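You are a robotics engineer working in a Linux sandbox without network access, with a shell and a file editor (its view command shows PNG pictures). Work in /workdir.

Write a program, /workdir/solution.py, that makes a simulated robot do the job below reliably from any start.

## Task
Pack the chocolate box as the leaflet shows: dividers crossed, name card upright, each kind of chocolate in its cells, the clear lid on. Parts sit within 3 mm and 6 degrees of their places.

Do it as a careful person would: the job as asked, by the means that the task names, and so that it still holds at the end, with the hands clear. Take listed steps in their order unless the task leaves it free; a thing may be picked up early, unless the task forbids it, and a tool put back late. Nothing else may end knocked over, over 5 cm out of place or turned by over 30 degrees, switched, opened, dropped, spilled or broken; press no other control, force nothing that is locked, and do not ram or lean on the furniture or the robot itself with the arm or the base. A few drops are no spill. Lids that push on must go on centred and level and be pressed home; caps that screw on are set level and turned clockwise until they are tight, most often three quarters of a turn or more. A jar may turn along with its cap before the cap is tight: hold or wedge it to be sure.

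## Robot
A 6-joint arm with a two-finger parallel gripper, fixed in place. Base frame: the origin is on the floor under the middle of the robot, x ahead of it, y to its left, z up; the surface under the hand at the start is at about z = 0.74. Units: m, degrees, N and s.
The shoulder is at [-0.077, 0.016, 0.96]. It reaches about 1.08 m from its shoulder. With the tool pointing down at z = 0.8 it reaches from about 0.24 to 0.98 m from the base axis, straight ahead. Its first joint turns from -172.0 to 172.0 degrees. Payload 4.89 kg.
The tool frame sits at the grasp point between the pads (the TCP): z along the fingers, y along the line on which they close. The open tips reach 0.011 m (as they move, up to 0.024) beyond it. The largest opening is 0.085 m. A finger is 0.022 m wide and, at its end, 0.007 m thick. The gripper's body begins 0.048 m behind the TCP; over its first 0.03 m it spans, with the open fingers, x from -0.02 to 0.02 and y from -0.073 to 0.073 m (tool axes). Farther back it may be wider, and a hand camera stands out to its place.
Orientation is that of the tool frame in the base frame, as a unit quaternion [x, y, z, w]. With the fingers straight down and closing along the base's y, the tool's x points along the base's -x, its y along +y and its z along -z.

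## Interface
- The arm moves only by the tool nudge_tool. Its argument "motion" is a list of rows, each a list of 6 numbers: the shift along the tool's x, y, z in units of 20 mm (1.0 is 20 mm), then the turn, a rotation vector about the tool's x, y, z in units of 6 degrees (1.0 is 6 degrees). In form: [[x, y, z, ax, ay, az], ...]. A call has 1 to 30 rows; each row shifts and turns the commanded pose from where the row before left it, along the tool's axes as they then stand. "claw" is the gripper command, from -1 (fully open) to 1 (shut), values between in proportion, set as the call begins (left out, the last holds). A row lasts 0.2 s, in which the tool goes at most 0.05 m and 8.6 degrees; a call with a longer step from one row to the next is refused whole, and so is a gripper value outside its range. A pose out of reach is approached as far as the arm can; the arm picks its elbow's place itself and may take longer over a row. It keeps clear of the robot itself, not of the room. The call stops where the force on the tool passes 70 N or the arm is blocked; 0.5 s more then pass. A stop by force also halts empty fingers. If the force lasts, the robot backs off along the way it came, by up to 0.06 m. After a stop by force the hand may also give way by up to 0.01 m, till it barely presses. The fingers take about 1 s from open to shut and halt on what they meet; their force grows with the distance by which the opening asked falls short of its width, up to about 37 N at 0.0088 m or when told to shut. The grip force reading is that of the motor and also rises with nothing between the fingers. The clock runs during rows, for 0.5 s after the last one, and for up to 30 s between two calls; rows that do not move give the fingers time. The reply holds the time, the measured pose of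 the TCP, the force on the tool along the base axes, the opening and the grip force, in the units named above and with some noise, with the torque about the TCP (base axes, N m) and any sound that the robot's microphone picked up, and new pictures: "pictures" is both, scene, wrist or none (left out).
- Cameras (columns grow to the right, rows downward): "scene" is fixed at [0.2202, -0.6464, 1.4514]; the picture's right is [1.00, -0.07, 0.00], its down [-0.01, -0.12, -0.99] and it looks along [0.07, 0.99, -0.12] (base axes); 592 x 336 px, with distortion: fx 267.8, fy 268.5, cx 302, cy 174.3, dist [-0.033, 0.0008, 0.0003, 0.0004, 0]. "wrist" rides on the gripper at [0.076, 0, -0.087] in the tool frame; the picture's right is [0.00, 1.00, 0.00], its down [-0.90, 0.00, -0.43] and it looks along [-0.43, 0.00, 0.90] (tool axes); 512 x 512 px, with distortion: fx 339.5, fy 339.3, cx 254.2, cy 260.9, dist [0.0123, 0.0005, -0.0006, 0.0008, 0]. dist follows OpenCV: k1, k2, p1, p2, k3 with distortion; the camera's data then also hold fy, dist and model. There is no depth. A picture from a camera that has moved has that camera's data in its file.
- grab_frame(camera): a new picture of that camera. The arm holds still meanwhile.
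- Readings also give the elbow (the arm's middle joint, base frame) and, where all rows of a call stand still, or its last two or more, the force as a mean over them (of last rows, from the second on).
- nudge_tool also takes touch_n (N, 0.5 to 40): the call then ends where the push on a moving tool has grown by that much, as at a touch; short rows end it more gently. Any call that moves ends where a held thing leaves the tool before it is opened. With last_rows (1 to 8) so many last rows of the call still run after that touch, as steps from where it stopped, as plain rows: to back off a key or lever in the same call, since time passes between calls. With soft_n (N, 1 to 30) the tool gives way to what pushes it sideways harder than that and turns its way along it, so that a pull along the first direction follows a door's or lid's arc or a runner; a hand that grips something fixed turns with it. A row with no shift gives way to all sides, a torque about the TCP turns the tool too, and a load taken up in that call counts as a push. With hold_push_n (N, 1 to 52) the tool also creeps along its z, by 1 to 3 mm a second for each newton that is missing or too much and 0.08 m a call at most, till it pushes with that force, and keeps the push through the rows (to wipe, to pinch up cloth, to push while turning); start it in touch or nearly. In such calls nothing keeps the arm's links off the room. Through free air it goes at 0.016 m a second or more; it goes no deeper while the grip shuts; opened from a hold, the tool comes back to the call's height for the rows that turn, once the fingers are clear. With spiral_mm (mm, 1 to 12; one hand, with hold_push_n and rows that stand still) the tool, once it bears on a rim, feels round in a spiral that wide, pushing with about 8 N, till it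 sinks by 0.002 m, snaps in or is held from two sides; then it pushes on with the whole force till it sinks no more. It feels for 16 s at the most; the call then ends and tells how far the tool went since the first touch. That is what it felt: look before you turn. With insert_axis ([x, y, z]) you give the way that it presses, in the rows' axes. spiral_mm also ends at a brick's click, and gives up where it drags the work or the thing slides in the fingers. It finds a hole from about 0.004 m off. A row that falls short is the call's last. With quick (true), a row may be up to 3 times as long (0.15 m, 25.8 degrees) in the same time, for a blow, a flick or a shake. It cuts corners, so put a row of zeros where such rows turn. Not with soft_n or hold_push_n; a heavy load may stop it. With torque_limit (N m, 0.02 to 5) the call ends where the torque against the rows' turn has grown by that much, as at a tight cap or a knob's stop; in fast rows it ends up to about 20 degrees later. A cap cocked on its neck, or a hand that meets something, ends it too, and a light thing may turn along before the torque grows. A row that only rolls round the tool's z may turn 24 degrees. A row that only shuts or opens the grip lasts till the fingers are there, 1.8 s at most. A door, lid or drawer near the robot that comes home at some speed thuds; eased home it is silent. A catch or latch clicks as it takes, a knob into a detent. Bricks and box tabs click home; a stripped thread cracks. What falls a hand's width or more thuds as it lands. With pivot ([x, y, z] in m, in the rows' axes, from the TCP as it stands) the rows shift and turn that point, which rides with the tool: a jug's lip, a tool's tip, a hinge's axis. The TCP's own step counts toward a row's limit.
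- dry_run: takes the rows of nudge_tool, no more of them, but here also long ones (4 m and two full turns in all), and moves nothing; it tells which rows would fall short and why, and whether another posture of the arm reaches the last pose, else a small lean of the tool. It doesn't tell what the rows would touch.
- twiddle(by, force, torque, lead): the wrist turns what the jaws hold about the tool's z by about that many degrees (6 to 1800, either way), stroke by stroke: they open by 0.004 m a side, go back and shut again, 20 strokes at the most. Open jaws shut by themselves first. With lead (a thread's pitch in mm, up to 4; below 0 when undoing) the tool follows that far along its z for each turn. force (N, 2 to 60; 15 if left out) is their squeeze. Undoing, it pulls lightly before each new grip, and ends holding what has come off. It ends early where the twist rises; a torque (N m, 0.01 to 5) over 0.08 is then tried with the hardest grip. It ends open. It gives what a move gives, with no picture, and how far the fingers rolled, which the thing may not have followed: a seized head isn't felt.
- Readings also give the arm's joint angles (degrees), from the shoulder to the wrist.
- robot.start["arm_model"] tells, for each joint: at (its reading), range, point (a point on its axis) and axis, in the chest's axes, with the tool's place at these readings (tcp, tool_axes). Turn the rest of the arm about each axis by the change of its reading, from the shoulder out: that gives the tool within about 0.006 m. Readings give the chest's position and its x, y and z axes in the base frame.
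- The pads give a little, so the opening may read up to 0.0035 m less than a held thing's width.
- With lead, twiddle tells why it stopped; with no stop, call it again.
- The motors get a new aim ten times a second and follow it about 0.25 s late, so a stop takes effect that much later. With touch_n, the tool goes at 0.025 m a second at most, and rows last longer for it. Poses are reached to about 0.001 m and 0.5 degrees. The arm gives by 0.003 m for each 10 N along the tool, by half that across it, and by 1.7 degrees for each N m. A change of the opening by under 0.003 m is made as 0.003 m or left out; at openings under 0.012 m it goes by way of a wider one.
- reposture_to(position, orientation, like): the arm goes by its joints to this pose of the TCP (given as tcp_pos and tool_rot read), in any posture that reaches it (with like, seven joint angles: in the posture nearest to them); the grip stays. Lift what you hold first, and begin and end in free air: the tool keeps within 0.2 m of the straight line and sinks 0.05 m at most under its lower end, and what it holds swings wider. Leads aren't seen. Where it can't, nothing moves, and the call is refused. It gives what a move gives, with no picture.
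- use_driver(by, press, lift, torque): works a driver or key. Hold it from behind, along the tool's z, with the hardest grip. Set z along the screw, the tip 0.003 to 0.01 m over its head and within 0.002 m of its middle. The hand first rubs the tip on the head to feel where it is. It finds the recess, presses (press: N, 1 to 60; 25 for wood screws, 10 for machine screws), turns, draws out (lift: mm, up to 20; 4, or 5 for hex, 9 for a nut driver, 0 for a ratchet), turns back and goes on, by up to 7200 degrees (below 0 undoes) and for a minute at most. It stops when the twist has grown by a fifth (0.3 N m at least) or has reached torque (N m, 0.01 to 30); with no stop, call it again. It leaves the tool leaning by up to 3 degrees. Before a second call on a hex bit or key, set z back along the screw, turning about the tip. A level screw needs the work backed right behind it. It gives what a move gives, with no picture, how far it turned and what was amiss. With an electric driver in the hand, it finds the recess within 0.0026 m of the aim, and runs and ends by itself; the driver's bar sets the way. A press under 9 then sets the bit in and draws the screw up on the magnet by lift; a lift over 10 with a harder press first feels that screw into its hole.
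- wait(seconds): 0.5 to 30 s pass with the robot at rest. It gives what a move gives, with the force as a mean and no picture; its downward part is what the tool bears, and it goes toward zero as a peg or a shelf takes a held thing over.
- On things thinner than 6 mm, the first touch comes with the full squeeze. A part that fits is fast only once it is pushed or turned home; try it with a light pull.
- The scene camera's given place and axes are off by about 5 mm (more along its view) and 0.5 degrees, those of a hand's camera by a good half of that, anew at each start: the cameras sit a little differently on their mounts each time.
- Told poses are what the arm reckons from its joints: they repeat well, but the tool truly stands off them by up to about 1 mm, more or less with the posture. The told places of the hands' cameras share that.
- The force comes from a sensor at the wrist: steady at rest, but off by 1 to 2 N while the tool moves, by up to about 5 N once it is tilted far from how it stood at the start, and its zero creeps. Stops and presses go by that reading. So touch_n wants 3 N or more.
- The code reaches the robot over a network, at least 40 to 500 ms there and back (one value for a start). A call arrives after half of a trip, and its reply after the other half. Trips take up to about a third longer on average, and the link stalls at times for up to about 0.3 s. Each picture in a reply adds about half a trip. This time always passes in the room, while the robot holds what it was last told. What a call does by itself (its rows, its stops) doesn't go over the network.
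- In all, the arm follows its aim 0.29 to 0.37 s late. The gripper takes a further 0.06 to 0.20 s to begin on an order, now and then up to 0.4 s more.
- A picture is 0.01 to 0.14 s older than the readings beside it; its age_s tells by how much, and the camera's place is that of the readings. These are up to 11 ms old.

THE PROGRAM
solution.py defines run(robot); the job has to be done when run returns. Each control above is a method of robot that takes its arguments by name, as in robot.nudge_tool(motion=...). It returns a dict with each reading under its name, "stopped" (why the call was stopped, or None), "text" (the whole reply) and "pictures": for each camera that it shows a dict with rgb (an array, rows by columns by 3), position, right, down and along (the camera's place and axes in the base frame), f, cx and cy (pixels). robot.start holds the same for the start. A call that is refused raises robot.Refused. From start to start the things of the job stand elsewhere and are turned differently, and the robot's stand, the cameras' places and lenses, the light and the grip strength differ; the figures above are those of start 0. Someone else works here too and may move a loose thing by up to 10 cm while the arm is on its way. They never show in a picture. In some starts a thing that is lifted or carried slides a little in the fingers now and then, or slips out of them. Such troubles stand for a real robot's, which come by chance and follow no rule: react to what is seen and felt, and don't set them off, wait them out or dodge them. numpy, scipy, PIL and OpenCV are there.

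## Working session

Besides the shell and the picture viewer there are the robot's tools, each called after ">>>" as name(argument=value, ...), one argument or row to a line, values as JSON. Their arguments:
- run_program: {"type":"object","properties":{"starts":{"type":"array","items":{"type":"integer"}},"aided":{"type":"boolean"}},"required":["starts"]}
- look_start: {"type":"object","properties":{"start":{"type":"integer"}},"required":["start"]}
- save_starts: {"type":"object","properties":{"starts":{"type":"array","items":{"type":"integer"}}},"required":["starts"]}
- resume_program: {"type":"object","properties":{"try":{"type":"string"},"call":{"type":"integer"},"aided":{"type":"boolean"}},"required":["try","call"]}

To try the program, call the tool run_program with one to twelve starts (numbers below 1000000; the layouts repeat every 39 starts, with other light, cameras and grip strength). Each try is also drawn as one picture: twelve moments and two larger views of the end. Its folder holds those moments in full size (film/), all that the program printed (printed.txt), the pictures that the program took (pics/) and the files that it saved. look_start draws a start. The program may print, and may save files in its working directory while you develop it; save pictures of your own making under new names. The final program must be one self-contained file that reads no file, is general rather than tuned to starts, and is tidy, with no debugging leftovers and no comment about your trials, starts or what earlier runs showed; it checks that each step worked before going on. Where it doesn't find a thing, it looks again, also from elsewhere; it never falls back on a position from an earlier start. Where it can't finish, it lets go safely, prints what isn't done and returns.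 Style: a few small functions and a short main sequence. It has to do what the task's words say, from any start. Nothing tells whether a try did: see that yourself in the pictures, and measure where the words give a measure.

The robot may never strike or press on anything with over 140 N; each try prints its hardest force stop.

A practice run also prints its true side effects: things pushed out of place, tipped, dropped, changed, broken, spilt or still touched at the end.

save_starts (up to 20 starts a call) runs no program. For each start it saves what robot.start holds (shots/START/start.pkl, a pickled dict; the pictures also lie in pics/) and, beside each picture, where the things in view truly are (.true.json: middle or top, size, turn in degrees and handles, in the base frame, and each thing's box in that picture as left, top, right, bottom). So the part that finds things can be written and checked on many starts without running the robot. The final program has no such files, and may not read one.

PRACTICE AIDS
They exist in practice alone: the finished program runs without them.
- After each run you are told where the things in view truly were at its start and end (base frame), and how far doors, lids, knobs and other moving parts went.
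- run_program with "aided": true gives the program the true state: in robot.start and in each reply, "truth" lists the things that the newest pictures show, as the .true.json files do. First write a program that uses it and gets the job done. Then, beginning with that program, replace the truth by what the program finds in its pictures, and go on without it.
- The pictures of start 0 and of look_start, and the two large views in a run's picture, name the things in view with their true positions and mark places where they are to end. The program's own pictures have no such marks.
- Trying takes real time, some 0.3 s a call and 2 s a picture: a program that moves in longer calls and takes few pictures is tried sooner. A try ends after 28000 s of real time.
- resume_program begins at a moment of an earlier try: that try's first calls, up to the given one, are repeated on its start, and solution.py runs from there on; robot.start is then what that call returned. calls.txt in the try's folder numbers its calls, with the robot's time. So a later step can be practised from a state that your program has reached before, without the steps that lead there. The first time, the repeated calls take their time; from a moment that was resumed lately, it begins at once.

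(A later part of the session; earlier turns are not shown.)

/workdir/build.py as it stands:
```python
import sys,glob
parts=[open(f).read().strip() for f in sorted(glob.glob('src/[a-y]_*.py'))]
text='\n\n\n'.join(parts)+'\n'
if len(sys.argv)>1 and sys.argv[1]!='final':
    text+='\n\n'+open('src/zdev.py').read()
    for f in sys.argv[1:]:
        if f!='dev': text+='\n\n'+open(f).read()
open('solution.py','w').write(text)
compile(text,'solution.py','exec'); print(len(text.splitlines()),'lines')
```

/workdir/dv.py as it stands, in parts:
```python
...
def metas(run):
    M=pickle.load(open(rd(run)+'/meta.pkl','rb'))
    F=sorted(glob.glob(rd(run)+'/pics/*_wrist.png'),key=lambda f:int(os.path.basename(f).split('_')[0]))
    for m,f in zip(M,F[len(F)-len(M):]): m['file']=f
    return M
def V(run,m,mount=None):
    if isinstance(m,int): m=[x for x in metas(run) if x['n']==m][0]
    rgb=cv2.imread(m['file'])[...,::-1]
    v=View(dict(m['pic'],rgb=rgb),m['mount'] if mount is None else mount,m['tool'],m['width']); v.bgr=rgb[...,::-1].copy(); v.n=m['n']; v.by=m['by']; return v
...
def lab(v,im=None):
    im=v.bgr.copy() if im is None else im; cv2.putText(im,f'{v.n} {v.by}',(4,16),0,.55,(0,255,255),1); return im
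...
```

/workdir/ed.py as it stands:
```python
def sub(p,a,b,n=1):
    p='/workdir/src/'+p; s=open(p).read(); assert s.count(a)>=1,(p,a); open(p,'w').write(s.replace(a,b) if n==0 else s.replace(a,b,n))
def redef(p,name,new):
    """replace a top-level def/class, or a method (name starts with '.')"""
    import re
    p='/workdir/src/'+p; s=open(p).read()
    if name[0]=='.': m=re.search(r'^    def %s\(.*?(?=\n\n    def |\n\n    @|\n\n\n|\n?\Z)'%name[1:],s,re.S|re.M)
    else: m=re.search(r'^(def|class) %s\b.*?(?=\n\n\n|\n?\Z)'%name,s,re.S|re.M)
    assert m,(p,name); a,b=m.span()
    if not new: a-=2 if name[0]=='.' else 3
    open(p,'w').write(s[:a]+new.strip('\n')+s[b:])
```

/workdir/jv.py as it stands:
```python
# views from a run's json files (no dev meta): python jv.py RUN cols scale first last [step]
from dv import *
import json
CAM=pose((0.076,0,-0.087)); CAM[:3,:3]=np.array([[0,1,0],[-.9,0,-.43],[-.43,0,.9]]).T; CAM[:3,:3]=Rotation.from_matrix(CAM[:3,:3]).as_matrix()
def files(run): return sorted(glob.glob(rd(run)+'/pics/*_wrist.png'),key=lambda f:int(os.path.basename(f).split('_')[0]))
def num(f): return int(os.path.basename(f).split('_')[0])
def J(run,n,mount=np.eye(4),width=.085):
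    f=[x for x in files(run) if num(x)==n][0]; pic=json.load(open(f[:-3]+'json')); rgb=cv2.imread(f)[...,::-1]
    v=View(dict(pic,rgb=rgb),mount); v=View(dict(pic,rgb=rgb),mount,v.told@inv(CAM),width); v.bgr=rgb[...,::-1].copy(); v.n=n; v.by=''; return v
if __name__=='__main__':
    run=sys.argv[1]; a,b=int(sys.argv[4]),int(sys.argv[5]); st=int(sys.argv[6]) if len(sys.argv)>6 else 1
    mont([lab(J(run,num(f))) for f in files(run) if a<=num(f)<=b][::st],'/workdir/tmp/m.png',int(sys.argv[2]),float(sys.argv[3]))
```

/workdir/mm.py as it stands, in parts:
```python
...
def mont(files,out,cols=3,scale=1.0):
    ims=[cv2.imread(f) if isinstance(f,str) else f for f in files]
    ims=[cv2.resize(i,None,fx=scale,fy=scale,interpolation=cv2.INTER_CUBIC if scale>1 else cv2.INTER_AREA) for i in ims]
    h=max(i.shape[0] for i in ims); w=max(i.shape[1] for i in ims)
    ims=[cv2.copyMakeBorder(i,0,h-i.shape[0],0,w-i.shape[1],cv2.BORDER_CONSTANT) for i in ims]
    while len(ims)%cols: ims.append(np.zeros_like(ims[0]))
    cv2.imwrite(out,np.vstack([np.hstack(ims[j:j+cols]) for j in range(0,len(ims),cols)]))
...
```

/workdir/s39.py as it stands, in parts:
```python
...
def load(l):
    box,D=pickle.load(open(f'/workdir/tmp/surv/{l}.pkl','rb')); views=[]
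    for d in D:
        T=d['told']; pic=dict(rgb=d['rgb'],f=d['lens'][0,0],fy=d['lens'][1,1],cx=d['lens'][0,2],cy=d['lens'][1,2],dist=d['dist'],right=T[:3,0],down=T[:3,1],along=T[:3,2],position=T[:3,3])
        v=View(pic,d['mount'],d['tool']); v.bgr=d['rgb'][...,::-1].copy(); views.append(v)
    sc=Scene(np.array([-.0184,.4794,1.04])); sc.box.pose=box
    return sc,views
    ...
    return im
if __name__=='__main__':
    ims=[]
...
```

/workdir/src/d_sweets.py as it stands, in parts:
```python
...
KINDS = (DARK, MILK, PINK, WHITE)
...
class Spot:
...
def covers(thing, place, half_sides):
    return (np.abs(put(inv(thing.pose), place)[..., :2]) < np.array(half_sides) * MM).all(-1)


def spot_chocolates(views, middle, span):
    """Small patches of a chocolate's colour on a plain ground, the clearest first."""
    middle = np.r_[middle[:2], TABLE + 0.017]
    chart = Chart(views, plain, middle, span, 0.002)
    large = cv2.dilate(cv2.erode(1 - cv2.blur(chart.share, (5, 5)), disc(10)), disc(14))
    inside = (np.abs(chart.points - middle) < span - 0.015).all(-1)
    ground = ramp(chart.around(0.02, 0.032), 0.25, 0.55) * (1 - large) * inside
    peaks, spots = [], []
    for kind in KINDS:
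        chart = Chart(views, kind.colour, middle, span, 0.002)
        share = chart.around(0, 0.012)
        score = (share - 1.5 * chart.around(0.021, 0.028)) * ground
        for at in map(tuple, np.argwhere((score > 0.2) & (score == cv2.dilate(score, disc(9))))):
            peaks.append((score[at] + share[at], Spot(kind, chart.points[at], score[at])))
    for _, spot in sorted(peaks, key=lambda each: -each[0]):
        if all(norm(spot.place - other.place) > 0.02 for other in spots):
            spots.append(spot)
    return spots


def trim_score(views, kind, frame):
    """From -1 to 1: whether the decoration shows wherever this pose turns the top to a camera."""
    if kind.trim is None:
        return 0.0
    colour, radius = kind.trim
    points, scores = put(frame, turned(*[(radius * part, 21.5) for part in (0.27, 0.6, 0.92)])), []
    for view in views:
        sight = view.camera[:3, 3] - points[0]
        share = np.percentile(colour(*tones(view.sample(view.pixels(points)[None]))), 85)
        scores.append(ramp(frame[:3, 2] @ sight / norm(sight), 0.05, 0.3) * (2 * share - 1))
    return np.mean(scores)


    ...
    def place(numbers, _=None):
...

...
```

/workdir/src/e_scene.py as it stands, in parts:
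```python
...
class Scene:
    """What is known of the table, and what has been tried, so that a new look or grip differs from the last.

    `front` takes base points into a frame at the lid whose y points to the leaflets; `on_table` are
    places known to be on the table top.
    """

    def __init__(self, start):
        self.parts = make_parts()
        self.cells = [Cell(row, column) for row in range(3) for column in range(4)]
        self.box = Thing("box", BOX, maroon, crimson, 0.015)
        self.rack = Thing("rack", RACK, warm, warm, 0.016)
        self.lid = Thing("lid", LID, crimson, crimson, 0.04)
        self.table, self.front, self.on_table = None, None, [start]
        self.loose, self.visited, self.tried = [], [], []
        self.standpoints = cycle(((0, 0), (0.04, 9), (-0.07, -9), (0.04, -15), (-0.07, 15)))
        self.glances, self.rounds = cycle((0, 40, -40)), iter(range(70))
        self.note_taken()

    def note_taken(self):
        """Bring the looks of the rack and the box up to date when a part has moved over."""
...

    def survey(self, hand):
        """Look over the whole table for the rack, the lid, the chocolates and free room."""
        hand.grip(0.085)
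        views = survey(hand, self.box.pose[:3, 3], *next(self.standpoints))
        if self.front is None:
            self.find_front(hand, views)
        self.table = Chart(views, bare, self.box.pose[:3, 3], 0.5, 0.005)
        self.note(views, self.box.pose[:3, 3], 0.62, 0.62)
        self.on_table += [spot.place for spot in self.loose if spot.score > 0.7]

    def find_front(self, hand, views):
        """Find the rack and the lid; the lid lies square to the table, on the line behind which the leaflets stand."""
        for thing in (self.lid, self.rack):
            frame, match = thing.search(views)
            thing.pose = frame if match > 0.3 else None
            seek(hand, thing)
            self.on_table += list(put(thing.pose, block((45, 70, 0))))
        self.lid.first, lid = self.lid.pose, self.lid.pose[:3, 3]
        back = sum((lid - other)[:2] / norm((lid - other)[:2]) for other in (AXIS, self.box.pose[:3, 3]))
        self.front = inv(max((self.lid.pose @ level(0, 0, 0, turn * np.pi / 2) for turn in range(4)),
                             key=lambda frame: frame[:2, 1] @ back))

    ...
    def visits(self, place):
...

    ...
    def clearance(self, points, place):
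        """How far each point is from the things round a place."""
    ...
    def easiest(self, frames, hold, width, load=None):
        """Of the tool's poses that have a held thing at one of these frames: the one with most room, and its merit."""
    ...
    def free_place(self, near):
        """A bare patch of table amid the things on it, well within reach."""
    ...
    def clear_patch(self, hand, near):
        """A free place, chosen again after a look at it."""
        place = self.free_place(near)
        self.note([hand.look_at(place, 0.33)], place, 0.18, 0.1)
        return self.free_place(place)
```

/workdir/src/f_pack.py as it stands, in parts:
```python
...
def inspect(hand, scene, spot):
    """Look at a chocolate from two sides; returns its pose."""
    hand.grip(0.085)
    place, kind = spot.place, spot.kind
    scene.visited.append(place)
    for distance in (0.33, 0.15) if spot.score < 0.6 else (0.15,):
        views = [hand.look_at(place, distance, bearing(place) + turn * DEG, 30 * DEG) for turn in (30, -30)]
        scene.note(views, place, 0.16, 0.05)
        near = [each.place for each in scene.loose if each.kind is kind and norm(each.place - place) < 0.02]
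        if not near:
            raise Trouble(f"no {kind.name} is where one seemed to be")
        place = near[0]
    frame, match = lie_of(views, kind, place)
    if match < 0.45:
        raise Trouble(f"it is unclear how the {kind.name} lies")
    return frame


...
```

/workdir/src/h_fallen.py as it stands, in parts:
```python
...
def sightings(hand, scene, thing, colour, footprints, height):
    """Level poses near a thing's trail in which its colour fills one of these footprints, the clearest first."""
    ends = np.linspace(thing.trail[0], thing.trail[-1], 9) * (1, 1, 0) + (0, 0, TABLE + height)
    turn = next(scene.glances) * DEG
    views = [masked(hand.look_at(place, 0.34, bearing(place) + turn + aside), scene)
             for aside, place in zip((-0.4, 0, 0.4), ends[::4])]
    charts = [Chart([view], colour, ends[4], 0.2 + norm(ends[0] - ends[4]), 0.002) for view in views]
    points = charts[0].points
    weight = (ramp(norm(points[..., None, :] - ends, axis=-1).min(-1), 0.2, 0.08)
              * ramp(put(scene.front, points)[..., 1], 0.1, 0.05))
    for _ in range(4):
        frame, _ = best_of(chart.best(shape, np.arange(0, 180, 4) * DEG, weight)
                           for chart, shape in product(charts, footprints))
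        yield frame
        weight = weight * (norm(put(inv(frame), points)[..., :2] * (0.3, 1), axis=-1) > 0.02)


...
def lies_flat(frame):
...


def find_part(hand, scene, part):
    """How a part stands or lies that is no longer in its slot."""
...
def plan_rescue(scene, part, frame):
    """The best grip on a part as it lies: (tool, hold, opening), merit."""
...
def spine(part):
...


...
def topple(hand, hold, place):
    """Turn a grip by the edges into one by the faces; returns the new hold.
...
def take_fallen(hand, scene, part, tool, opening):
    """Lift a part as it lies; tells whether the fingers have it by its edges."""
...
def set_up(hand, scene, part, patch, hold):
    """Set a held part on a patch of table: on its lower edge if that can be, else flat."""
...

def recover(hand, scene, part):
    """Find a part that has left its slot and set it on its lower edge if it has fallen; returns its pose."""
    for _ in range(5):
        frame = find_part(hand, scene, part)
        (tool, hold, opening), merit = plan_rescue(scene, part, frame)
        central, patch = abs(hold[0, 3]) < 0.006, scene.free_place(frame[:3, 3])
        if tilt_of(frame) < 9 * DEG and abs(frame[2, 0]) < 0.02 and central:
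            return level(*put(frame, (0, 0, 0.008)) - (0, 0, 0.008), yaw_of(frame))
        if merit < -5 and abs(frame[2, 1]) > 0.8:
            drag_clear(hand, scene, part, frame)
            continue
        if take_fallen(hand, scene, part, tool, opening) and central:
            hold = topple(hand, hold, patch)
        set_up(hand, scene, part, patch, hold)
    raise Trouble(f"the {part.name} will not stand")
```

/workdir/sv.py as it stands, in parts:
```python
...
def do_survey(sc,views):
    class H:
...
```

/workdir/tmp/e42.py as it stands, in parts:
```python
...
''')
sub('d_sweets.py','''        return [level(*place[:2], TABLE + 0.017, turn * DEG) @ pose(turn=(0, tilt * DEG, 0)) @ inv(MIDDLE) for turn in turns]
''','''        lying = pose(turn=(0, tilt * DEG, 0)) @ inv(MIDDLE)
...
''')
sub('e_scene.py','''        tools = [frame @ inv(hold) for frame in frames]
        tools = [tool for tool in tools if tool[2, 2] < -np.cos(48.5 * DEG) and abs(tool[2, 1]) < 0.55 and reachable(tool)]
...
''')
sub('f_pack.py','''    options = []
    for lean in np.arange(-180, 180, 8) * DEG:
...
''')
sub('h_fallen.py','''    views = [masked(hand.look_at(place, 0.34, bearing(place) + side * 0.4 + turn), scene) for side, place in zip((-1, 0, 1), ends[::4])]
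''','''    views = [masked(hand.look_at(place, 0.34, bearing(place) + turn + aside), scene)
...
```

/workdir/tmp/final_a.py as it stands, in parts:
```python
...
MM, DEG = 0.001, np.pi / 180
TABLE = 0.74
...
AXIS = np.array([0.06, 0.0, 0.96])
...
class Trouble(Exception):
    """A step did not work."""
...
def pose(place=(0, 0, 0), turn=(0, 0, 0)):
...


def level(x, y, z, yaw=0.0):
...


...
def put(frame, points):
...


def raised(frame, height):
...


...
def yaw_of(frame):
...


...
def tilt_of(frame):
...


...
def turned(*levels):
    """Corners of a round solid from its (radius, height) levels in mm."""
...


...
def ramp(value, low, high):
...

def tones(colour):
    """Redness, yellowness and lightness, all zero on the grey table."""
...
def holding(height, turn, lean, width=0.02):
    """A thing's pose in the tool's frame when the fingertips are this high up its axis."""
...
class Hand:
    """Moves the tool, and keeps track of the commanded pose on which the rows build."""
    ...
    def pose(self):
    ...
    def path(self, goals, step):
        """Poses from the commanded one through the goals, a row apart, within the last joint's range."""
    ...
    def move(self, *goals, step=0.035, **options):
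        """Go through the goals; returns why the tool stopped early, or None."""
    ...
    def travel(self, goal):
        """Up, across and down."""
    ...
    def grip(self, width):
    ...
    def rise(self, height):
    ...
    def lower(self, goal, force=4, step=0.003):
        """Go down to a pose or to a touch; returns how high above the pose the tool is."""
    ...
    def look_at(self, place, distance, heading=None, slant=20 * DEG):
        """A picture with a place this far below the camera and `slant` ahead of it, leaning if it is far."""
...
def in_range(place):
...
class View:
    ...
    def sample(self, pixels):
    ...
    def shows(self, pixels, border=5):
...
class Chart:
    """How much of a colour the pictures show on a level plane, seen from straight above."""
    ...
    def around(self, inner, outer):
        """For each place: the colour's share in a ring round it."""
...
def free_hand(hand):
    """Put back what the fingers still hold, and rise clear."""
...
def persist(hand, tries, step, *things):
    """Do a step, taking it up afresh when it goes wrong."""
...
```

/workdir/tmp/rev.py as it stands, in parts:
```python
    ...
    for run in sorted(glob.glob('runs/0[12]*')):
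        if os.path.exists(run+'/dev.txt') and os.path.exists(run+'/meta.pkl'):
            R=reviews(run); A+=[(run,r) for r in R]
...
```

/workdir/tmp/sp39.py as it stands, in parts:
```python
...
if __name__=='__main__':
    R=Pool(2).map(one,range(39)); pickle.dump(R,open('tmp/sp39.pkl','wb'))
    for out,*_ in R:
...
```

```bash
cd /workdir; export PYTHONPATH=$PYTHONPATH:.:tmp; cat > tmp/sp40.py <<'EOF'
from s39 import *
from multiprocessing import Pool
R=pickle.load(open('tmp/sp39.pkl','rb'))
def agreement(views, spot):
    pixels = [view.pixels(spot.place + turned((4, 0), (9, 0))) for view in views]
    shares = [np.mean(spot.kind.colour(*tones(view.sample(at[None]))) * view.shows(at)) for view, at in zip(views, pixels)]
    return sorted([0, *shares])[-2]
def one(job):
    d,k=job; l=int(d.split('start')[1])%39; S=[m for m in metas(d) if m['by']=='survey'][6*k:6*k+6]
    views=[V(d,m) for m in S]; box=pickle.load(open(f'tmp/surv/{l}.pkl','rb'))[0]; out=[]
    for s in spot_chocolates(views,box[:3,3],.62):
        y=put(R[l][1],s.place)[1]
        if in_range(s.place) and s.score>.5: out.append((d[5:],k,l,s.kind.name[0],round(float(s.score),2),round(y,2),round(float(agreement(views,s)),2)))
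    return out
if __name__=='__main__':
    jobs=[]
    for d in sorted(glob.glob('runs/0[1-3]*_start*')):
        if int(d[5:8])>=16 and os.path.exists(d+'/meta.pkl'):
            n=sum(m['by']=='survey' for m in metas(d))//6; jobs+=[(d,k) for k in range(min(n,5))]
    print(len(jobs)); A=sum(Pool(2).map(one,jobs),[]); pickle.dump(A,open('tmp/sp40.pkl','wb'))
    B=[a for a in A if a[5]>.07]; print(len(A),len(B))
    for a in sorted(B,key=lambda a:-a[4]*a[6])[:22]: print(a)
    F=np.array([(a[4],a[6]) for a in A if -.4<a[5]<=.07 and a[4]>.6]); print(np.percentile(F[:,1],[1,5,10,25,50]),np.percentile(F[:,0]*F[:,1],[1,5,10,25,50]))
EOF
time python tmp/sp40.py
```

```text
179
1686 234
('034_start20', 0, 20, 'm', 0.88, np.float64(0.15), 0.99)
('034_start20', 0, 20, 'w', 0.8, np.float64(0.23), 0.88)
('034_start20', 0, 20, 'm', 0.69, np.float64(0.12), 1.0)
('029_start120', 0, 3, 'd', 0.7, np.float64(0.29), 0.97)
('021_start120', 0, 3, 'd', 0.68, np.float64(0.29), 0.98)
('030_start120', 0, 3, 'd', 0.68, np.float64(0.29), 0.98)
('019_start113', 0, 35, 'd', 0.69, np.float64(0.35), 0.88)
('018_start113', 0, 35, 'd', 0.68, np.float64(0.35), 0.89)
('016_start106', 0, 28, 'm', 0.61, np.float64(0.3), 0.92)
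('016_start104', 0, 26, 'm', 0.62, np.float64(0.3), 0.9)
('017_start113', 0, 35, 'd', 0.66, np.float64(0.35), 0.84)
('017_start114', 0, 36, 'd', 0.63, np.float64(0.35), 0.88)
('029_start110', 2, 32, 'd', 0.55, np.float64(0.3), 0.94)
('016_start109', 0, 31, 'm', 0.58, np.float64(0.3), 0.89)
('020_start120', 0, 3, 'd', 0.61, np.float64(0.29), 0.82)
('017_start115', 1, 37, 'd', 0.56, np.float64(0.31), 0.88)
('017_start104', 0, 26, 'm', 0.63, np.float64(0.33), 0.77)
('028_start102', 0, 24, 'd', 0.57, np.float64(0.29), 0.84)
('020_start120', 3, 3, 'd', 0.59, np.float64(0.29), 0.81)
('017_start108', 0, 30, 'd', 0.62, np.float64(0.33), 0.77)
('020_start122', 0, 5, 'm', 0.62, np.float64(0.32), 0.76)
('020_start119', 1, 2, 'd', 0.56, np.float64(0.29), 0.83)
[0.    0.55  0.676 0.87  0.99 ] [0.      0.40076 0.50388 0.74    0.8742 ]
real	9m36.143s
user	16m14.053s
sys	1m39.434s
```

```bash
cd /workdir; export PYTHONPATH=$PYTHONPATH:.:tmp; cat > tmp/sp41.py <<'EOF'
from s39 import *
from multiprocessing import Pool
R=pickle.load(open('tmp/sp39.pkl','rb'))
def ring(views,spot):
    return float(Chart(views, bare, spot.place, 0.051, 0.003).around(0.024, 0.048)[17,17])
def one(job):
    if isinstance(job,int): l=job; sc,views=load(l); d='L'
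    else: d=job; l=int(d.split('start')[1])%39; views=[V(d,m) for m in [m for m in metas(d) if m['by']=='survey'][:6]]
    box=pickle.load(open(f'tmp/surv/{l}.pkl','rb'))[0]; out=[]
    for s in spot_chocolates(views,box[:3,3],.62):
        y=put(R[l][1],s.place)[1]
        if in_range(s.place) and s.score>.4 and y>.03: out.append((d,l,s.kind.name[0],round(float(s.score),2),round(float(y),2),round(ring(views,s),2)))
    return out
if __name__=='__main__':
    jobs=list(range(39))+['029_start120','021_start120','019_start113','016_start106','016_start104','017_start114','029_start110','020_start122']
    A=sum(Pool(2).map(one,jobs),[])
    for a in sorted(A,key=lambda a:-a[3]*a[5])[:30]: print(a)
EOF
time python tmp/sp41.py
```

```text
('L', 10, 'p', 0.96, 0.14, 0.99)
('L', 10, 'm', 0.94, 0.1, 1.0)
('L', 20, 'm', 0.88, 0.15, 1.0)
('L', 20, 'w', 0.8, 0.23, 1.0)
('L', 4, 'd', 0.86, 0.05, 0.9)
('L', 20, 'm', 0.69, 0.12, 1.0)
('L', 10, 'm', 0.93, 0.1, 0.73)
('L', 10, 'w', 0.93, 0.1, 0.71)
('L', 20, 'p', 0.91, 0.07, 0.66)
('L', 20, 'm', 0.83, 0.04, 0.64)
('L', 11, 'd', 0.83, 0.35, 0.6)
('L', 17, 'w', 0.59, 0.07, 0.77)
('L', 11, 'm', 0.76, 0.35, 0.57)
('L', 31, 'm', 0.71, 0.34, 0.55)
('029_start110', 32, 'd', 0.45, 0.31, 0.82)
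('L', 32, 'd', 0.44, 0.31, 0.81)
('L', 24, 'd', 0.57, 0.29, 0.62)
('L', 24, 'd', 0.52, 0.29, 0.67)
('L', 31, 'd', 0.8, 0.34, 0.43)
('L', 30, 'd', 0.48, 0.28, 0.71)
('L', 11, 'd', 0.5, 0.35, 0.65)
('L', 19, 'd', 0.44, 0.29, 0.72)
('L', 30, 'd', 0.53, 0.28, 0.59)
('L', 37, 'd', 0.42, 0.32, 0.74)
('L', 6, 'd', 0.5, 0.3, 0.62)
('L', 36, 'd', 0.49, 0.3, 0.62)
('017_start114', 36, 'd', 0.49, 0.3, 0.62)
('L', 2, 'd', 0.43, 0.29, 0.68)
('L', 33, 'd', 0.41, 0.29, 0.71)
('L', 35, 'd', 0.46, 0.29, 0.63)
real	1m42.015s
user	3m0.199s
sys	0m19.375s
```

```bash
cd /workdir; export PYTHONPATH=$PYTHONPATH:.:tmp; cat > tmp/e43.py <<'EOF'
from ed import *
sub('d_sweets.py','''def trim_score(''','''def stands_free(views, spot):
    """Whether a spot is clear and has bare table all round it, as a print on a leaflet has not."""
    ring = Chart(views, bare, spot.place, 0.051).around(0.024, 0.048)
    return spot.score > 0.6 and ring[len(ring) // 2, len(ring) // 2] > 0.9


def trim_score(''')
sub('d_sweets.py','''        if all(norm(spot.place - other.place) > 0.02 for other in spots):''','''        if in_range(spot.place) and all(norm(spot.place - other.place) > 0.02 for other in spots):''')
sub('e_scene.py','''    `front` takes base points into a frame at the lid whose y points to the leaflets; `on_table` are
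    places known to be on the table top.
''','''    `front` takes base points into a frame at the lid whose y points to the leaflets, and `depth` is how
    far that way things have been seen to lie; `on_table` are places known to be on the table top.
''')
sub('e_scene.py','self.table, self.front, self.on_table = None, None, [start]','self.table, self.front, self.depth, self.on_table = None, None, 0.0, [start]')
redef('e_scene.py','.survey','''
    def survey(self, hand):
        """Look over the whole table for the rack, the lid, the chocolates and free room."""
        hand.grip(0.085)
        middle = self.box.pose[:3, 3]
        views = survey(hand, middle, *next(self.standpoints))
        if self.front is None:
            self.find_front(hand, views)
        self.table, spots = Chart(views, bare, middle, 0.5, 0.005), spot_chocolates(views, middle, 0.62)
        sure = [spot.place for spot in spots if stands_free(views, spot)] + [put(self.rack.pose, (0, 0.08, 0))]
        self.depth += max(self.behind(sure).max(), 0)
        self.note(spots, middle, 0.62)
        self.on_table += [spot.place for spot in self.loose if spot.score > 0.7]
''')
sub('e_scene.py','''"""Find the rack and the lid; the lid lies square to the table, on the line behind which the leaflets stand."""''',
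'''"""Find the rack and the lid; the lid lies square to the table, between the box and the leaflets."""''')
redef('e_scene.py','.note','''
    def behind(self, points):
        """How far points are behind everything that is known to lie in front of the leaflets."""
        return put(self.front, points)[..., 1] - self.depth

    def note(self, spots, middle, well_seen):
        """Bring the list of loose chocolates up to date with the spots in new pictures of a place."""
        taken = ((self.box, (92, 76)), (self.rack, (50, 102)), (self.lid, (92, 76)))
        self.loose = [spot for spot in self.loose if norm((spot.place - middle)[:2]) > well_seen]
        for spot in spots:
            spot.score *= ramp(self.behind(spot.place), 0.14, 0.06)
            known = any(norm(spot.place - other.place) < 0.02 for other in self.loose)
            hidden = any(covers(thing, spot.place, size) for thing, size in taken)
            if spot.score > 0.15 and not known and not hidden:
                self.loose.append(spot)
''')
sub('e_scene.py','self.note([hand.look_at(place, 0.33)], place, 0.18, 0.1)','self.note(spot_chocolates([hand.look_at(place, 0.33)], place, 0.18), place, 0.1)')
sub('f_pack.py','scene.note(views, place, 0.16, 0.05)','scene.note(spot_chocolates(views, place, 0.16), place, 0.05)')
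sub('h_fallen.py','''    weight = (ramp(norm(points[..., None, :] - ends, axis=-1).min(-1), 0.2, 0.08)
              * ramp(put(scene.front, points)[..., 1], 0.1, 0.05))
''','''    weight = ramp(norm(points[..., None, :] - ends, axis=-1).min(-1), 0.2, 0.08) * ramp(scene.behind(points), 0.1, 0.05)
''')
EOF
python tmp/e43.py; cat > tmp/cnt39.py <<'EOF'
from s39 import *
from multiprocessing import Pool
def one(l):
    sc,views=load(l); do_survey(sc,views); o=f'{l} depth {sc.depth:.2f} '
    for k,n in zip(KINDS,(4,4,2,2)):
        s=sorted([x.score for x in sc.loose if x.kind is k])[::-1]+[0]*5; o+=f' {k.name[0]} {s[n-1]:.2f}/{s[n]:.2f}'+('*' if s[n-1]<.62 or s[n]>.5 else ' ')
    return o
if __name__=='__main__': print('\n'.join(Pool(2).map(one,range(39))))
EOF
python tmp/cnt39.py; python -c "
from jv import *
print([num(f) for f in files('033_start204')][36:75])"
```

```text
0 depth 0.01  d 0.77/0.33  m 0.74/0.00  p 0.86/0.26  w 0.47/0.30*
1 depth 0.00  d 0.88/0.00  m 0.94/0.00  p 0.86/0.00  w 0.91/0.40 
2 depth 0.00  d 0.83/0.36  m 0.82/0.00  p 0.95/0.00  w 0.79/0.35 
3 depth 0.00  d 0.76/0.42  m 0.46/0.00* p 0.96/0.00  w 0.79/0.34 
4 depth 0.05  d 0.73/0.24  m 0.66/0.00  p 0.98/0.00  w 0.45/0.26*
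5 depth 0.00  d 0.88/0.41  m 0.88/0.00  p 0.94/0.00  w 0.71/0.34 
6 depth 0.00  d 0.82/0.40  m 0.84/0.00  p 0.90/0.00  w 0.75/0.40 
7 depth 0.00  d 0.79/0.00  m 0.88/0.00  p 0.88/0.00  w 0.80/0.30 
8 depth 0.00  d 0.77/0.38  m 0.80/0.00  p 0.95/0.00  w 0.67/0.31 
9 depth 0.00  d 0.66/0.22  m 0.82/0.00  p 0.96/0.00  w 0.39/0.33*
10 depth 0.14  d 0.79/0.31  m 0.93/0.00  p 0.96/0.00  w 0.80/0.27 
11 depth 0.00  d 0.88/0.25  m 0.83/0.00  p 0.93/0.00  w 0.68/0.26 
12 depth 0.00  d 0.69/0.00  m 0.80/0.00  p 0.80/0.00  w 0.63/0.27 
13 depth 0.00  d 0.88/0.23  m 0.93/0.00  p 0.87/0.00  w 0.88/0.37 
14 depth 0.00  d 0.86/0.34  m 0.82/0.00  p 0.89/0.00  w 0.79/0.39 
15 depth 0.00  d 0.81/0.26  m 0.77/0.00  p 0.88/0.00  w 0.80/0.36 
16 depth 0.00  d 0.86/0.22  m 0.89/0.00  p 0.96/0.00  w 0.93/0.32 
17 depth 0.00  d 0.75/0.31  m 0.79/0.00  p 0.98/0.29  w 0.55/0.30*
18 depth 0.00  d 0.83/0.00  m 0.83/0.00  p 0.90/0.00  w 0.80/0.26 
19 depth 0.00  d 0.86/0.37  m 0.72/0.00  p 0.90/0.00  w 0.76/0.33 
20 depth 0.23  d 0.81/0.24  m 0.69/0.28  p 0.91/0.00  w 0.70/0.46 
21 depth 0.00  d 0.89/0.35  m 0.88/0.00  p 0.95/0.21  w 0.79/0.24 
22 depth 0.00  d 0.85/0.25  m 0.84/0.00  p 0.88/0.00  w 0.62/0.31 
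23 depth 0.02  d 0.88/0.21  m 0.88/0.22  p 0.89/0.00  w 0.64/0.29 
24 depth 0.00  d 0.62/0.23* m 0.83/0.00  p 0.95/0.00  w 0.68/0.38 
25 depth 0.02  d 0.73/0.00  m 0.85/0.00  p 0.88/0.00  w 0.91/0.31 
26 depth 0.01  d 0.79/0.37  m 0.82/0.00  p 0.89/0.00  w 0.71/0.21 
27 depth 0.00  d 0.72/0.39  m 0.83/0.18  p 0.85/0.00  w 0.78/0.33 
28 depth 0.00  d 0.66/0.24  m 0.75/0.00  p 0.87/0.00  w 0.80/0.35 
29 depth 0.00  d 0.82/0.00  m 0.81/0.00  p 0.94/0.00  w 0.80/0.33 
30 depth 0.00  d 0.79/0.25  m 0.75/0.00  p 0.93/0.00  w 0.73/0.27 
31 depth 0.01  d 0.90/0.24  m 0.75/0.21  p 0.96/0.00  w 0.85/0.36 
32 depth 0.00  d 0.83/0.26  m 0.80/0.00  p 0.95/0.00  w 0.66/0.45 
33 depth 0.00  d 0.62/0.34  m 0.89/0.00  p 0.96/0.00  w 0.71/0.29 
34 depth 0.02  d 0.75/0.00  m 0.84/0.00  p 0.86/0.00  w 0.87/0.30 
35 depth 0.00  d 0.70/0.37  m 0.76/0.00  p 0.92/0.00  w 0.79/0.31 
36 depth 0.00  d 0.79/0.00  m 0.85/0.00  p 0.93/0.00  w 0.88/0.32 
37 depth 0.00  d 0.77/0.35  m 0.82/0.00  p 0.92/0.00  w 0.68/0.41 
38 depth 0.00  d 0.90/0.40  m 0.90/0.00  p 0.95/0.00  w 0.51/0.38*
[153, 159, 165, 175, 177, 182, 184, 191, 201, 203, 207, 209, 220, 222, 225, 227, 229, 231, 234, 236, 247, 249, 251, 254, 256, 258, 260, 271, 273, 275, 278, 280, 282, 284, 295, 297, 299, 302, 304]
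```

```bash
cd /workdir; python -c "
from jv import *
run='033_start204'
mont([lab(J(run,n)) for n in (209,222,225,229,231,234,236,254)],'tmp/m.png',4,.75)"
```

```text
(no output)
```

View /workdir/tmp/m.png

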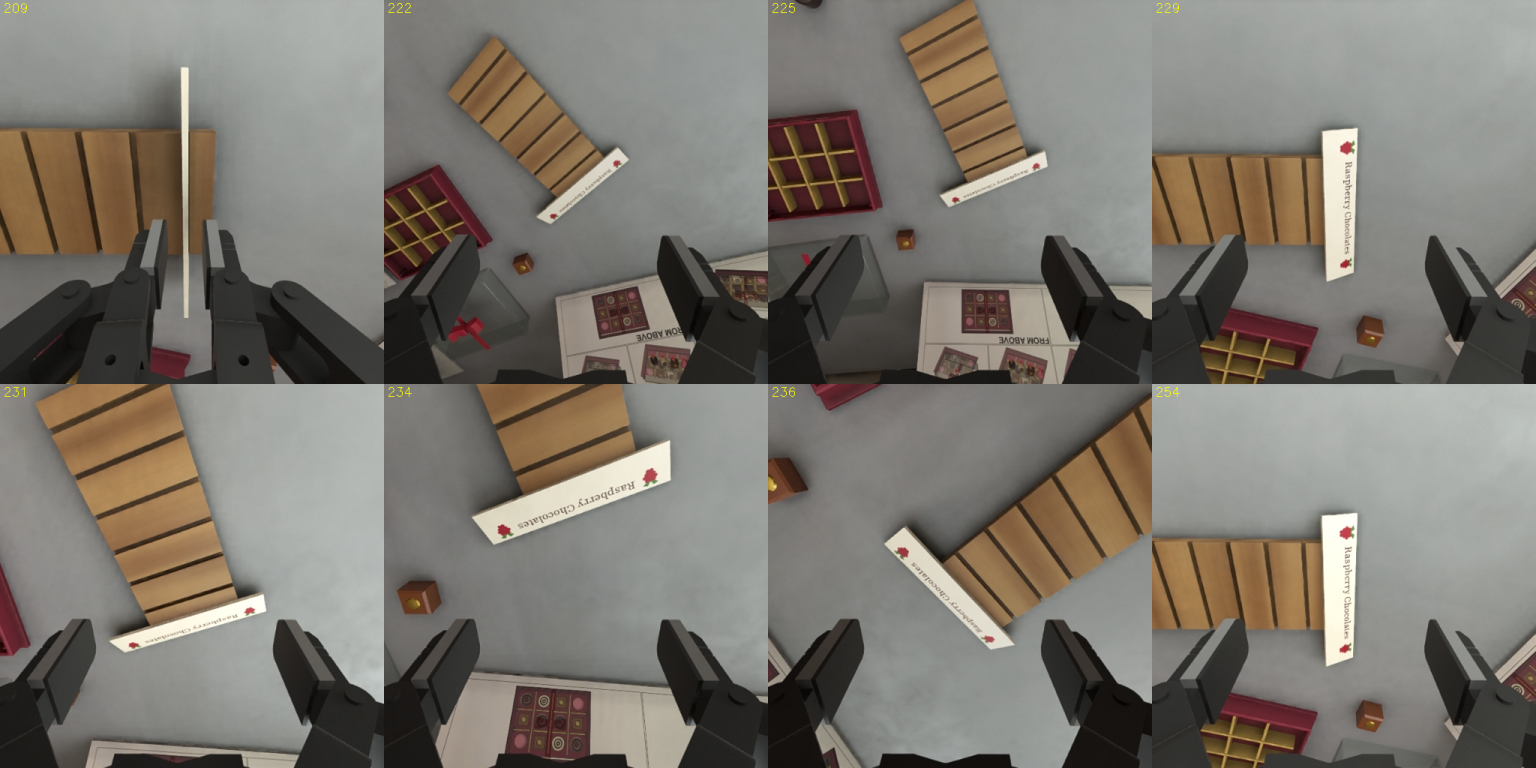

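```bash
cd /workdir; sed -n 208,250p runs/033_start204/calls.txt | tr '\n' ';'; cat > tmp/r204.py <<'EOF'
def TEST(robot):
    hand = Hand(robot); scene = Scene(hand.pose[:3, 3])
    for p in scene.parts[:-1]: p.trail, p.fitted = [np.zeros(3)], True
    card = scene.parts[-1]; card.trail = [hand.pose[:3, 3]]
    scene.note_taken(); scene.box.screens = []
    free_hand(hand); hand.grip(.085)
    scene.box.pose = level(.326, .598, TABLE, 1 * DEG)
    persist(hand, 5, calibrate, scene.box); persist(hand, 5, scene.survey)
    scene.note_taken()
    try: persist(hand, 1, fit_part, scene, card); print('ok')
    except Defeat: print('defeat')
EOF
python build.py tmp/r204.py
```

```text
208 482.9 s nudge_tool;209 485.1 s nudge_tool;210 486.5 s nudge_tool;211 493.6 s nudge_tool;212 495.0 s nudge_tool;213 498.4 s nudge_tool;214 499.8 s nudge_tool;215 502.1 s nudge_tool;216 503.6 s nudge_tool;217 506.9 s nudge_tool;218 508.3 s nudge_tool;219 516.7 s nudge_tool;220 518.0 s nudge_tool;221 523.4 s nudge_tool;222 527.2 s nudge_tool;223 530.2 s nudge_tool;224 532.0 s nudge_tool;225 534.7 s nudge_tool;226 536.4 s nudge_tool;227 539.1 s nudge_tool;228 540.5 s nudge_tool;229 542.7 s nudge_tool;230 544.1 s nudge_tool;231 546.3 s nudge_tool;232 547.7 s nudge_tool;233 553.0 s nudge_tool;234 554.3 s nudge_tool;235 557.7 s nudge_tool;236 559.1 s nudge_tool;237 561.5 s nudge_tool;238 563.0 s nudge_tool;239 566.3 s nudge_tool;240 567.7 s nudge_tool;241 576.2 s nudge_tool;242 577.6 s nudge_tool;243 583.0 s nudge_tool;244 587.0 s nudge_tool;245 590.0 s nudge_tool;246 591.8 s nudge_tool;247 594.3 s nudge_tool;248 595.7 s nudge_tool;249 599.4 s nudge_tool;250 600.8 s nudge_tool;1785 lines
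```

>>> resume_program(
  try="033_start204",
  call=217,
)

```text
start 204: the program ran to its end; ended at 892 s after 140 calls; force stops 0; side effects: none; picture: runs/035_start204/film.png
truly, at the start (base frame, m): chocolate box middle [0.326, 0.596, 0.751], turned 1.0 degrees; long divider middle [0.119, 0.453, 0.756], turned 20.0 degrees; long divider middle [0.108, 0.483, 0.756], turned 20.0 degrees; short divider middle [0.097, 0.514, 0.756], turned 20.0 degrees; short divider middle [0.087, 0.544, 0.756], turned 20.0 degrees; short divider middle [0.076, 0.574, 0.756], turned 20.0 degrees; name card middle [0.065, 0.604, 0.764], turned 20.0 degrees; dark chocolate middle [0.258, 0.401, 0.754], turned 41.0 degrees; dark chocolate middle [0.502, 0.451, 0.754], turned -9.0 degrees; dark chocolate middle [0.755, 0.678, 0.754], turned -67.0 degrees; dark chocolate middle [0.467, 0.601, 0.764], turned -95.0 degrees; milk chocolate middle [0.208, 0.727, 0.751], turned -90.0 degrees; milk chocolate middle [0.685, 0.492, 0.751], turned -147.0 degrees; milk chocolate middle [0.506, 0.765, 0.751], turned -131.0 degrees; milk chocolate middle [0.445, 0.538, 0.761], turned -177.0 degrees; pink chocolate middle [0.596, 0.533, 0.762], turned -174.0 degrees
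truly, at the end (base frame, m): chocolate box middle [0.326, 0.598, 0.751], turned 1.0 degrees; long divider middle [0.326, 0.614, 0.753], turned 1.0 degrees; long divider middle [0.327, 0.574, 0.753], turned 1.0 degrees; short divider middle [0.326, 0.594, 0.753], turned 91.0 degrees; short divider middle [0.286, 0.594, 0.753], turned 91.0 degrees; short divider middle [0.367, 0.595, 0.753], turned 91.0 degrees; name card middle [0.065, 0.636, 0.748], turned 20.0 degrees; dark chocolate middle [0.258, 0.401, 0.754], turned 41.0 degrees; dark chocolate middle [0.502, 0.451, 0.754], turned -9.0 degrees; dark chocolate middle [0.755, 0.678, 0.754], turned -67.0 degrees; dark chocolate middle [0.467, 0.601, 0.764], turned -95.0 degrees; milk chocolate middle [0.208, 0.727, 0.751], turned -90.0 degrees; milk chocolate middle [0.685, 0.492, 0.751], turned -147.0 degrees; milk chocolate middle [0.506, 0.765, 0.751], turned -131.0 degrees; milk chocolate middle [0.445, 0.538, 0.761], turned -177.0 degrees; pink chocolate middle [0.596, 0.533, 0.762], turned -174.0 degrees
Trying again: the name card will not stand
defeat
```

```bash
cd /workdir; grep -v "look #\|  lower\| fit(" runs/035_start204/dev.txt | grep -A32 "find_fallen" | cut -c1-230 | head -50
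```

```text
 find_fallen(., ., name card, (., ., ((#), (#)), 0.0120), ([0.0, 0.0, -10.0] yaw 0.00 tilt 0.0, [0.0, 8.0, -7.9] yaw 0.00 tilt 30.0, [0.0, 13.9, -2.0] yaw 0.00 tilt 60.0, [0.0, 16.0, 6.0] yaw 0.00 tilt 90.0, [0.0, 13.9, 14.0] yaw 
 mark_score((., ., ., .), name card, [59.9, 649.7, 741.5] yaw 19.50 tilt 63.4) -> -1.0164 [0.0s]
 mark_score((., ., ., .), name card, [69.5, 622.7, 755.9] yaw 19.50 tilt 116.6) -> 2.5072 [0.0s]
 find_part(., ., name card) -> [69.5, 622.7, 755.9] yaw 19.50 tilt 116.6 [5.1s]
 plan_rescue(., name card, [69.5, 622.7, 755.9] yaw 19.50 tilt 116.6) -> (([-9.3, 620.4, 768.2] yaw -160.50 tilt 153.4, [-75.0, -16.0, 22.0] yaw 180.00 tilt 90.0, 0.0370), -12.8220) [0.2s]
   #46 nudge_tool {'claw': 1.0} tcp [0.1081, 0.6196, 0.875] F [0.8, 0.6, -0.1] w 0.0 g 29.0 STOP None []
   #49 nudge_tool {'touch_n': 4} tcp [0.0791, 0.642, 0.7754] F [1.0, 0.3, 1.6] w 0.0 g 28.9 STOP stopped in row 16: the force on the tool changed by as much as was asked; the commanded pose now lies on the row's line, as far along
 lower(., [78.8, 641.2, 769.6] yaw -160.50 tilt 180.0) -> 0.0058 [0.0s]
   #50 nudge_tool {'hold_push_n': 4} tcp [0.074, 0.6711, 0.765] F [1.1, -1.0, 0.4] w 0.0 g 29.1 STOP None []
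 drag_clear(., ., name card, [69.5, 622.7, 755.9] yaw 19.50 tilt 116.6) -> None [0.1s]
   #52 nudge_tool {'claw': -1.0} tcp [0.0739, 0.671, 0.7951] F [1.6, 0.1, 0.7] w 0.0851 g 0.1 STOP None []
 find_fallen(., ., name card, (., ., ((#), (#)), 0.0120), ([0.0, 0.0, -10.0] yaw 0.00 tilt 0.0, [0.0, 8.0, -7.9] yaw 0.00 tilt 30.0, [0.0, 13.9, -2.0] yaw 0.00 tilt 60.0, [0.0, 16.0, 6.0] yaw 0.00 tilt 90.0, [0.0, 13.9, 14.0] yaw 
 mark_score((., ., ., .), name card, [60.0, 649.4, 741.6] yaw 19.53 tilt 63.3) -> -1.0151 [0.0s]
 mark_score((., ., ., .), name card, [69.5, 622.5, 756.0] yaw 19.53 tilt 116.7) -> 2.5043 [0.0s]
 find_part(., ., name card) -> [69.5, 622.5, 756.0] yaw 19.53 tilt 116.7 [5.1s]
 plan_rescue(., name card, [69.5, 622.5, 756.0] yaw 19.53 tilt 116.7) -> (([1.3, 590.7, 773.3] yaw -160.47 tilt 146.7, [-75.0, -0.0, 17.4] yaw 180.00 tilt 0.0, 0.0190), -7.0562) [0.2s]
   #68 nudge_tool {'claw': 1.0} tcp [0.1077, 0.6191, 0.8753] F [1.4, 1.0, 0.2] w 0.0 g 28.8 STOP None []
   #71 nudge_tool {'touch_n': 4} tcp [0.064, 0.6364, 0.7755] F [1.8, 1.2, 1.3] w 0.0 g 28.7 STOP stopped in row 15: the force on the tool changed by as much as was asked; the commanded pose now lies on the row's line, as far along
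 lower(., [64.7, 636.0, 769.7] yaw -160.47 tilt 180.0) -> 0.0058 [0.0s]
   #72 nudge_tool {'hold_push_n': 4} tcp [0.0591, 0.6659, 0.7639] F [0.5, -2.5, 3.2] w 0.0 g 28.8 STOP None []
 drag_clear(., ., name card, [69.5, 622.5, 756.0] yaw 19.53 tilt 116.7) -> None [0.1s]
   #74 nudge_tool {'claw': -1.0} tcp [0.0593, 0.6662, 0.7924] F [0.3, 0.0, 0.2] w 0.0851 g 0.0 STOP None []
 find_fallen(., ., name card, (., ., ((#), (#)), 0.0120), ([0.0, 0.0, -10.0] yaw 0.00 tilt 0.0, [0.0, 8.0, -7.9] yaw 0.00 tilt 30.0, [0.0, 13.9, -2.0] yaw 0.00 tilt 60.0, [0.0, 16.0, 6.0] yaw 0.00 tilt 90.0, [0.0, 13.9, 14.0] yaw 
 mark_score((., ., ., .), name card, [59.9, 649.3, 741.5] yaw 19.50 tilt 63.4) -> -1.0156 [0.0s]
 mark_score((., ., ., .), name card, [69.5, 622.3, 755.8] yaw 19.50 tilt 116.6) -> 2.5051 [0.0s]
 find_part(., ., name card) -> [69.5, 622.3, 755.8] yaw 19.50 tilt 116.6 [4.3s]
 plan_rescue(., name card, [69.5, 622.3, 755.8] yaw 19.50 tilt 116.6) -> (([-9.3, 620.0, 768.2] yaw -160.50 tilt 153.4, [-75.0, -16.0, 22.0] yaw 180.00 tilt 90.0, 0.0370), -12.6562) [0.2s]
   #90 nudge_tool {'claw': 1.0} tcp [0.1079, 0.6198, 0.875] F [0.9, 0.7, 0.3] w 0.0 g 26.7 STOP None []
   #93 nudge_tool {'touch_n': 4} tcp [0.0502, 0.6315, 0.7752] F [1.5, 0.0, 1.1] w 0.0 g 26.5 STOP stopped in row 16: the force on the tool changed by as much as was asked; the commanded pose now lies on the row's line, as far alon
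 lower(., [50.6, 630.8, 769.6] yaw -160.50 tilt 180.0) -> 0.0056 [0.0s]
   #94 nudge_tool {'hold_push_n': 4} tcp [0.0451, 0.6603, 0.7642] F [1.1, -0.4, 0.1] w 0.0 g 27.0 STOP None []
 drag_clear(., ., name card, [69.5, 622.3, 755.8] yaw 19.50 tilt 116.6) -> None [0.1s]
   #96 nudge_tool {'claw': -1.0} tcp [0.045, 0.6603, 0.7946] F [0.4, -0.1, -0.3] w 0.0851 g 0.0 STOP None []
 find_fallen(., ., name card, (., ., ((#), (#)), 0.0120), ([0.0, 0.0, -10.0] yaw 0.00 tilt 0.0, [0.0, 8.0, -7.9] yaw 0.00 tilt 30.0, [0.0, 13.9, -2.0] yaw 0.00 tilt 60.0, [0.0, 16.0, 6.0] yaw 0.00 tilt 90.0, [0.0, 13.9, 14.0] yaw 
 mark_score((., ., ., .), name card, [60.1, 649.2, 741.5] yaw 19.53 tilt 63.6) -> -1.0191 [0.0s]
 mark_score((., ., ., .), name card, [69.6, 622.1, 755.7] yaw 19.53 tilt 116.4) -> 2.5138 [0.0s]
 find_part(., ., name card) -> [69.6, 622.1, 755.7] yaw 19.53 tilt 116.4 [5.4s]
 plan_rescue(., name card, [69.6, 622.1, 755.7] yaw 19.53 tilt 116.4) -> (([-9.1, 619.8, 768.2] yaw -160.47 tilt 153.6, [-75.0, -16.0, 22.0] yaw 180.00 tilt 90.0, 0.0370), -12.4006) [0.3s]
   #112 nudge_tool {'claw': 1.0} tcp [0.1079, 0.6194, 0.8748] F [0.8, 0.2, 0.5] w 0.0 g 28.8 STOP None []
   #115 nudge_tool {'touch_n': 4} tcp [0.079, 0.6417, 0.7753] F [1.1, 1.2, 1.7] w 0.0 g 28.4 STOP stopped in row 15: the force on the tool changed by as much as was asked; the commanded pose now lies on the row's line, as far alon
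 lower(., [79.0, 640.7, 769.5] yaw -160.47 tilt 180.0) -> 0.0058 [0.0s]
   #116 nudge_tool {'hold_push_n': 4} tcp [0.0734, 0.6704, 0.7638] F [1.7, -0.5, 1.4] w 0.0 g 27.7 STOP None []
 drag_clear(., ., name card, [69.6, 622.1, 755.7] yaw 19.53 tilt 116.4) -> None [0.1s]
   #118 nudge_tool {'claw': -1.0} tcp [0.0739, 0.6709, 0.7938] F [1.7, 0.4, 0.0] w 0.0851 g 0.1 STOP None []
 find_fallen(., ., name card, (., ., ((#), (#)), 0.0120), ([0.0, 0.0, -10.0] yaw 0.00 tilt 0.0, [0.0, 8.0, -7.9] yaw 0.00 tilt 30.0, [0.0, 13.9, -2.0] yaw 0.00 tilt 60.0, [0.0, 16.0, 6.0] yaw 0.00 tilt 90.0, [0.0, 13.9, 14.0] yaw 
 mark_score((., ., ., .), name card, [59.9, 649.1, 741.6] yaw 19.57 tilt 63.5) -> -1.0186 [0.0s]
 mark_score((., ., ., .), name card, [69.5, 622.1, 755.9] yaw 19.57 tilt 116.5) -> 2.5128 [0.0s]
 find_part(., ., name card) -> [69.5, 622.1, 755.9] yaw 19.57 tilt 116.5 [5.4s]
 plan_rescue(., name card, [69.5, 622.1, 755.9] yaw 19.57 tilt 116.5) -> (([-9.2, 619.7, 768.6] yaw -160.43 tilt 153.5, [-75.0, -16.0, 22.0] yaw 180.00 tilt 90.0, 0.0370), -12.1356) [0.3s]
   #134 nudge_tool {'claw': 1.0} tcp [0.1075, 0.6191, 0.875] F [0.8, -0.1, 0.0] w 0.0 g 26.2 STOP None []
```

```bash
cd /workdir; export PYTHONPATH=$PYTHONPATH:.:tmp; cat > tmp/e44.py <<'EOF'
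from ed import *
redef('h_fallen.py','drag_clear','''
def nudge_from(hand, scene, part, middle):
    """Bring the shut fingertips down to this level pose or near it, or to a touch."""
    spots = [middle @ level(x * MM, 0, 0, turn) for x in (0, -15, 15) for turn in (0, np.pi)]
    tool, _ = scene.easiest(spots, holding(0, 0, 0, 0), 0)
    if tool is None:
        raise Trouble(f"the {part.name} is out of reach")
    scene.tried.append(tool)
    hand.grip(0)
    hand.travel(raised(tool, 0.03))
    hand.lower(tool, step=0.002)


def drag_clear(hand, scene, part, frame):
    """Press on a part that lies flat beside something, and draw it away from that."""
    line = put(frame, spine(part))
    shifts = [level(0, 0, 0, turn * DEG)[:3, 0] * 0.03 for turn in range(0, 360, 20)]
    above = line + (0, 0, 0.012)
    shift = max(shifts, key=lambda each: sum(scene.clearance(above + each * way, AXIS).min() for way in (0.2, 0.6, 1)))
    nudge_from(hand, scene, part, level(*line.mean(0) + shift / 8 - (0, 0, 0.0035), yaw_of(frame)))
    hand.move(pose(shift) @ hand.aim, step=0.003, hold_push_n=4)
    hand.rise(0.03)
    part.trail = [line.mean(0) + shift]


def push_off(hand, scene, part, frame):
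    """Push the raised edge of a leaning part off what it leans on."""
    uphill = frame[:3, 2] * np.sign(frame[2, 2])
    edge = put(frame, (0, 0, part.height / 2)) + uphill * part.height / 2
    back = uphill * (1, 1, 0) / norm(uphill[:2])
    nudge_from(hand, scene, part, level(*edge + 0.011 * back - (0, 0, 0.004), yaw_of(frame)))
    hand.move(raised(hand.pose, 0.0005))
    hand.move(pose(-0.035 * back) @ hand.aim, step=0.003, touch_n=6)
    hand.rise(0.03)
    part.trail = [edge - 0.035 * back]
''')
redef('h_fallen.py','recover','''
def recover(hand, scene, part):
    """Find a part that has left its slot and set it on its lower edge if it has fallen; returns its pose."""
    for _ in range(6):
        frame = find_part(hand, scene, part)
        (tool, hold, opening), merit = plan_rescue(scene, part, frame)
        central, place = abs(hold[0, 3]) < 0.006, put(frame, (0, 0, 0.008))
        if tilt_of(frame) < 9 * DEG and abs(frame[2, 0]) < 0.02 and central:
            return level(*place - (0, 0, 0.008), yaw_of(frame))
        if merit < -5 - 4 * scene.visits(place) and abs(frame[2, 1]) > 0.5:
            scene.visited.append(place)
            (drag_clear if lies_flat(frame) else push_off)(hand, scene, part, frame)
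            continue
        patch = scene.free_place(place)
        if take_fallen(hand, scene, part, tool, opening) and central:
            hold = topple(hand, hold, patch)
        set_up(hand, scene, part, patch, hold)
    raise Trouble(f"the {part.name} will not stand")
''')
sub('zdev.py','drag_clear','drag_clear push_off')
EOF
python tmp/e44.py; sed -i 's/persist(hand, 1, fit_part/persist(hand, 3, fit_part/' tmp/r204.py; python build.py tmp/r204.py
```

```text
1803 lines
```

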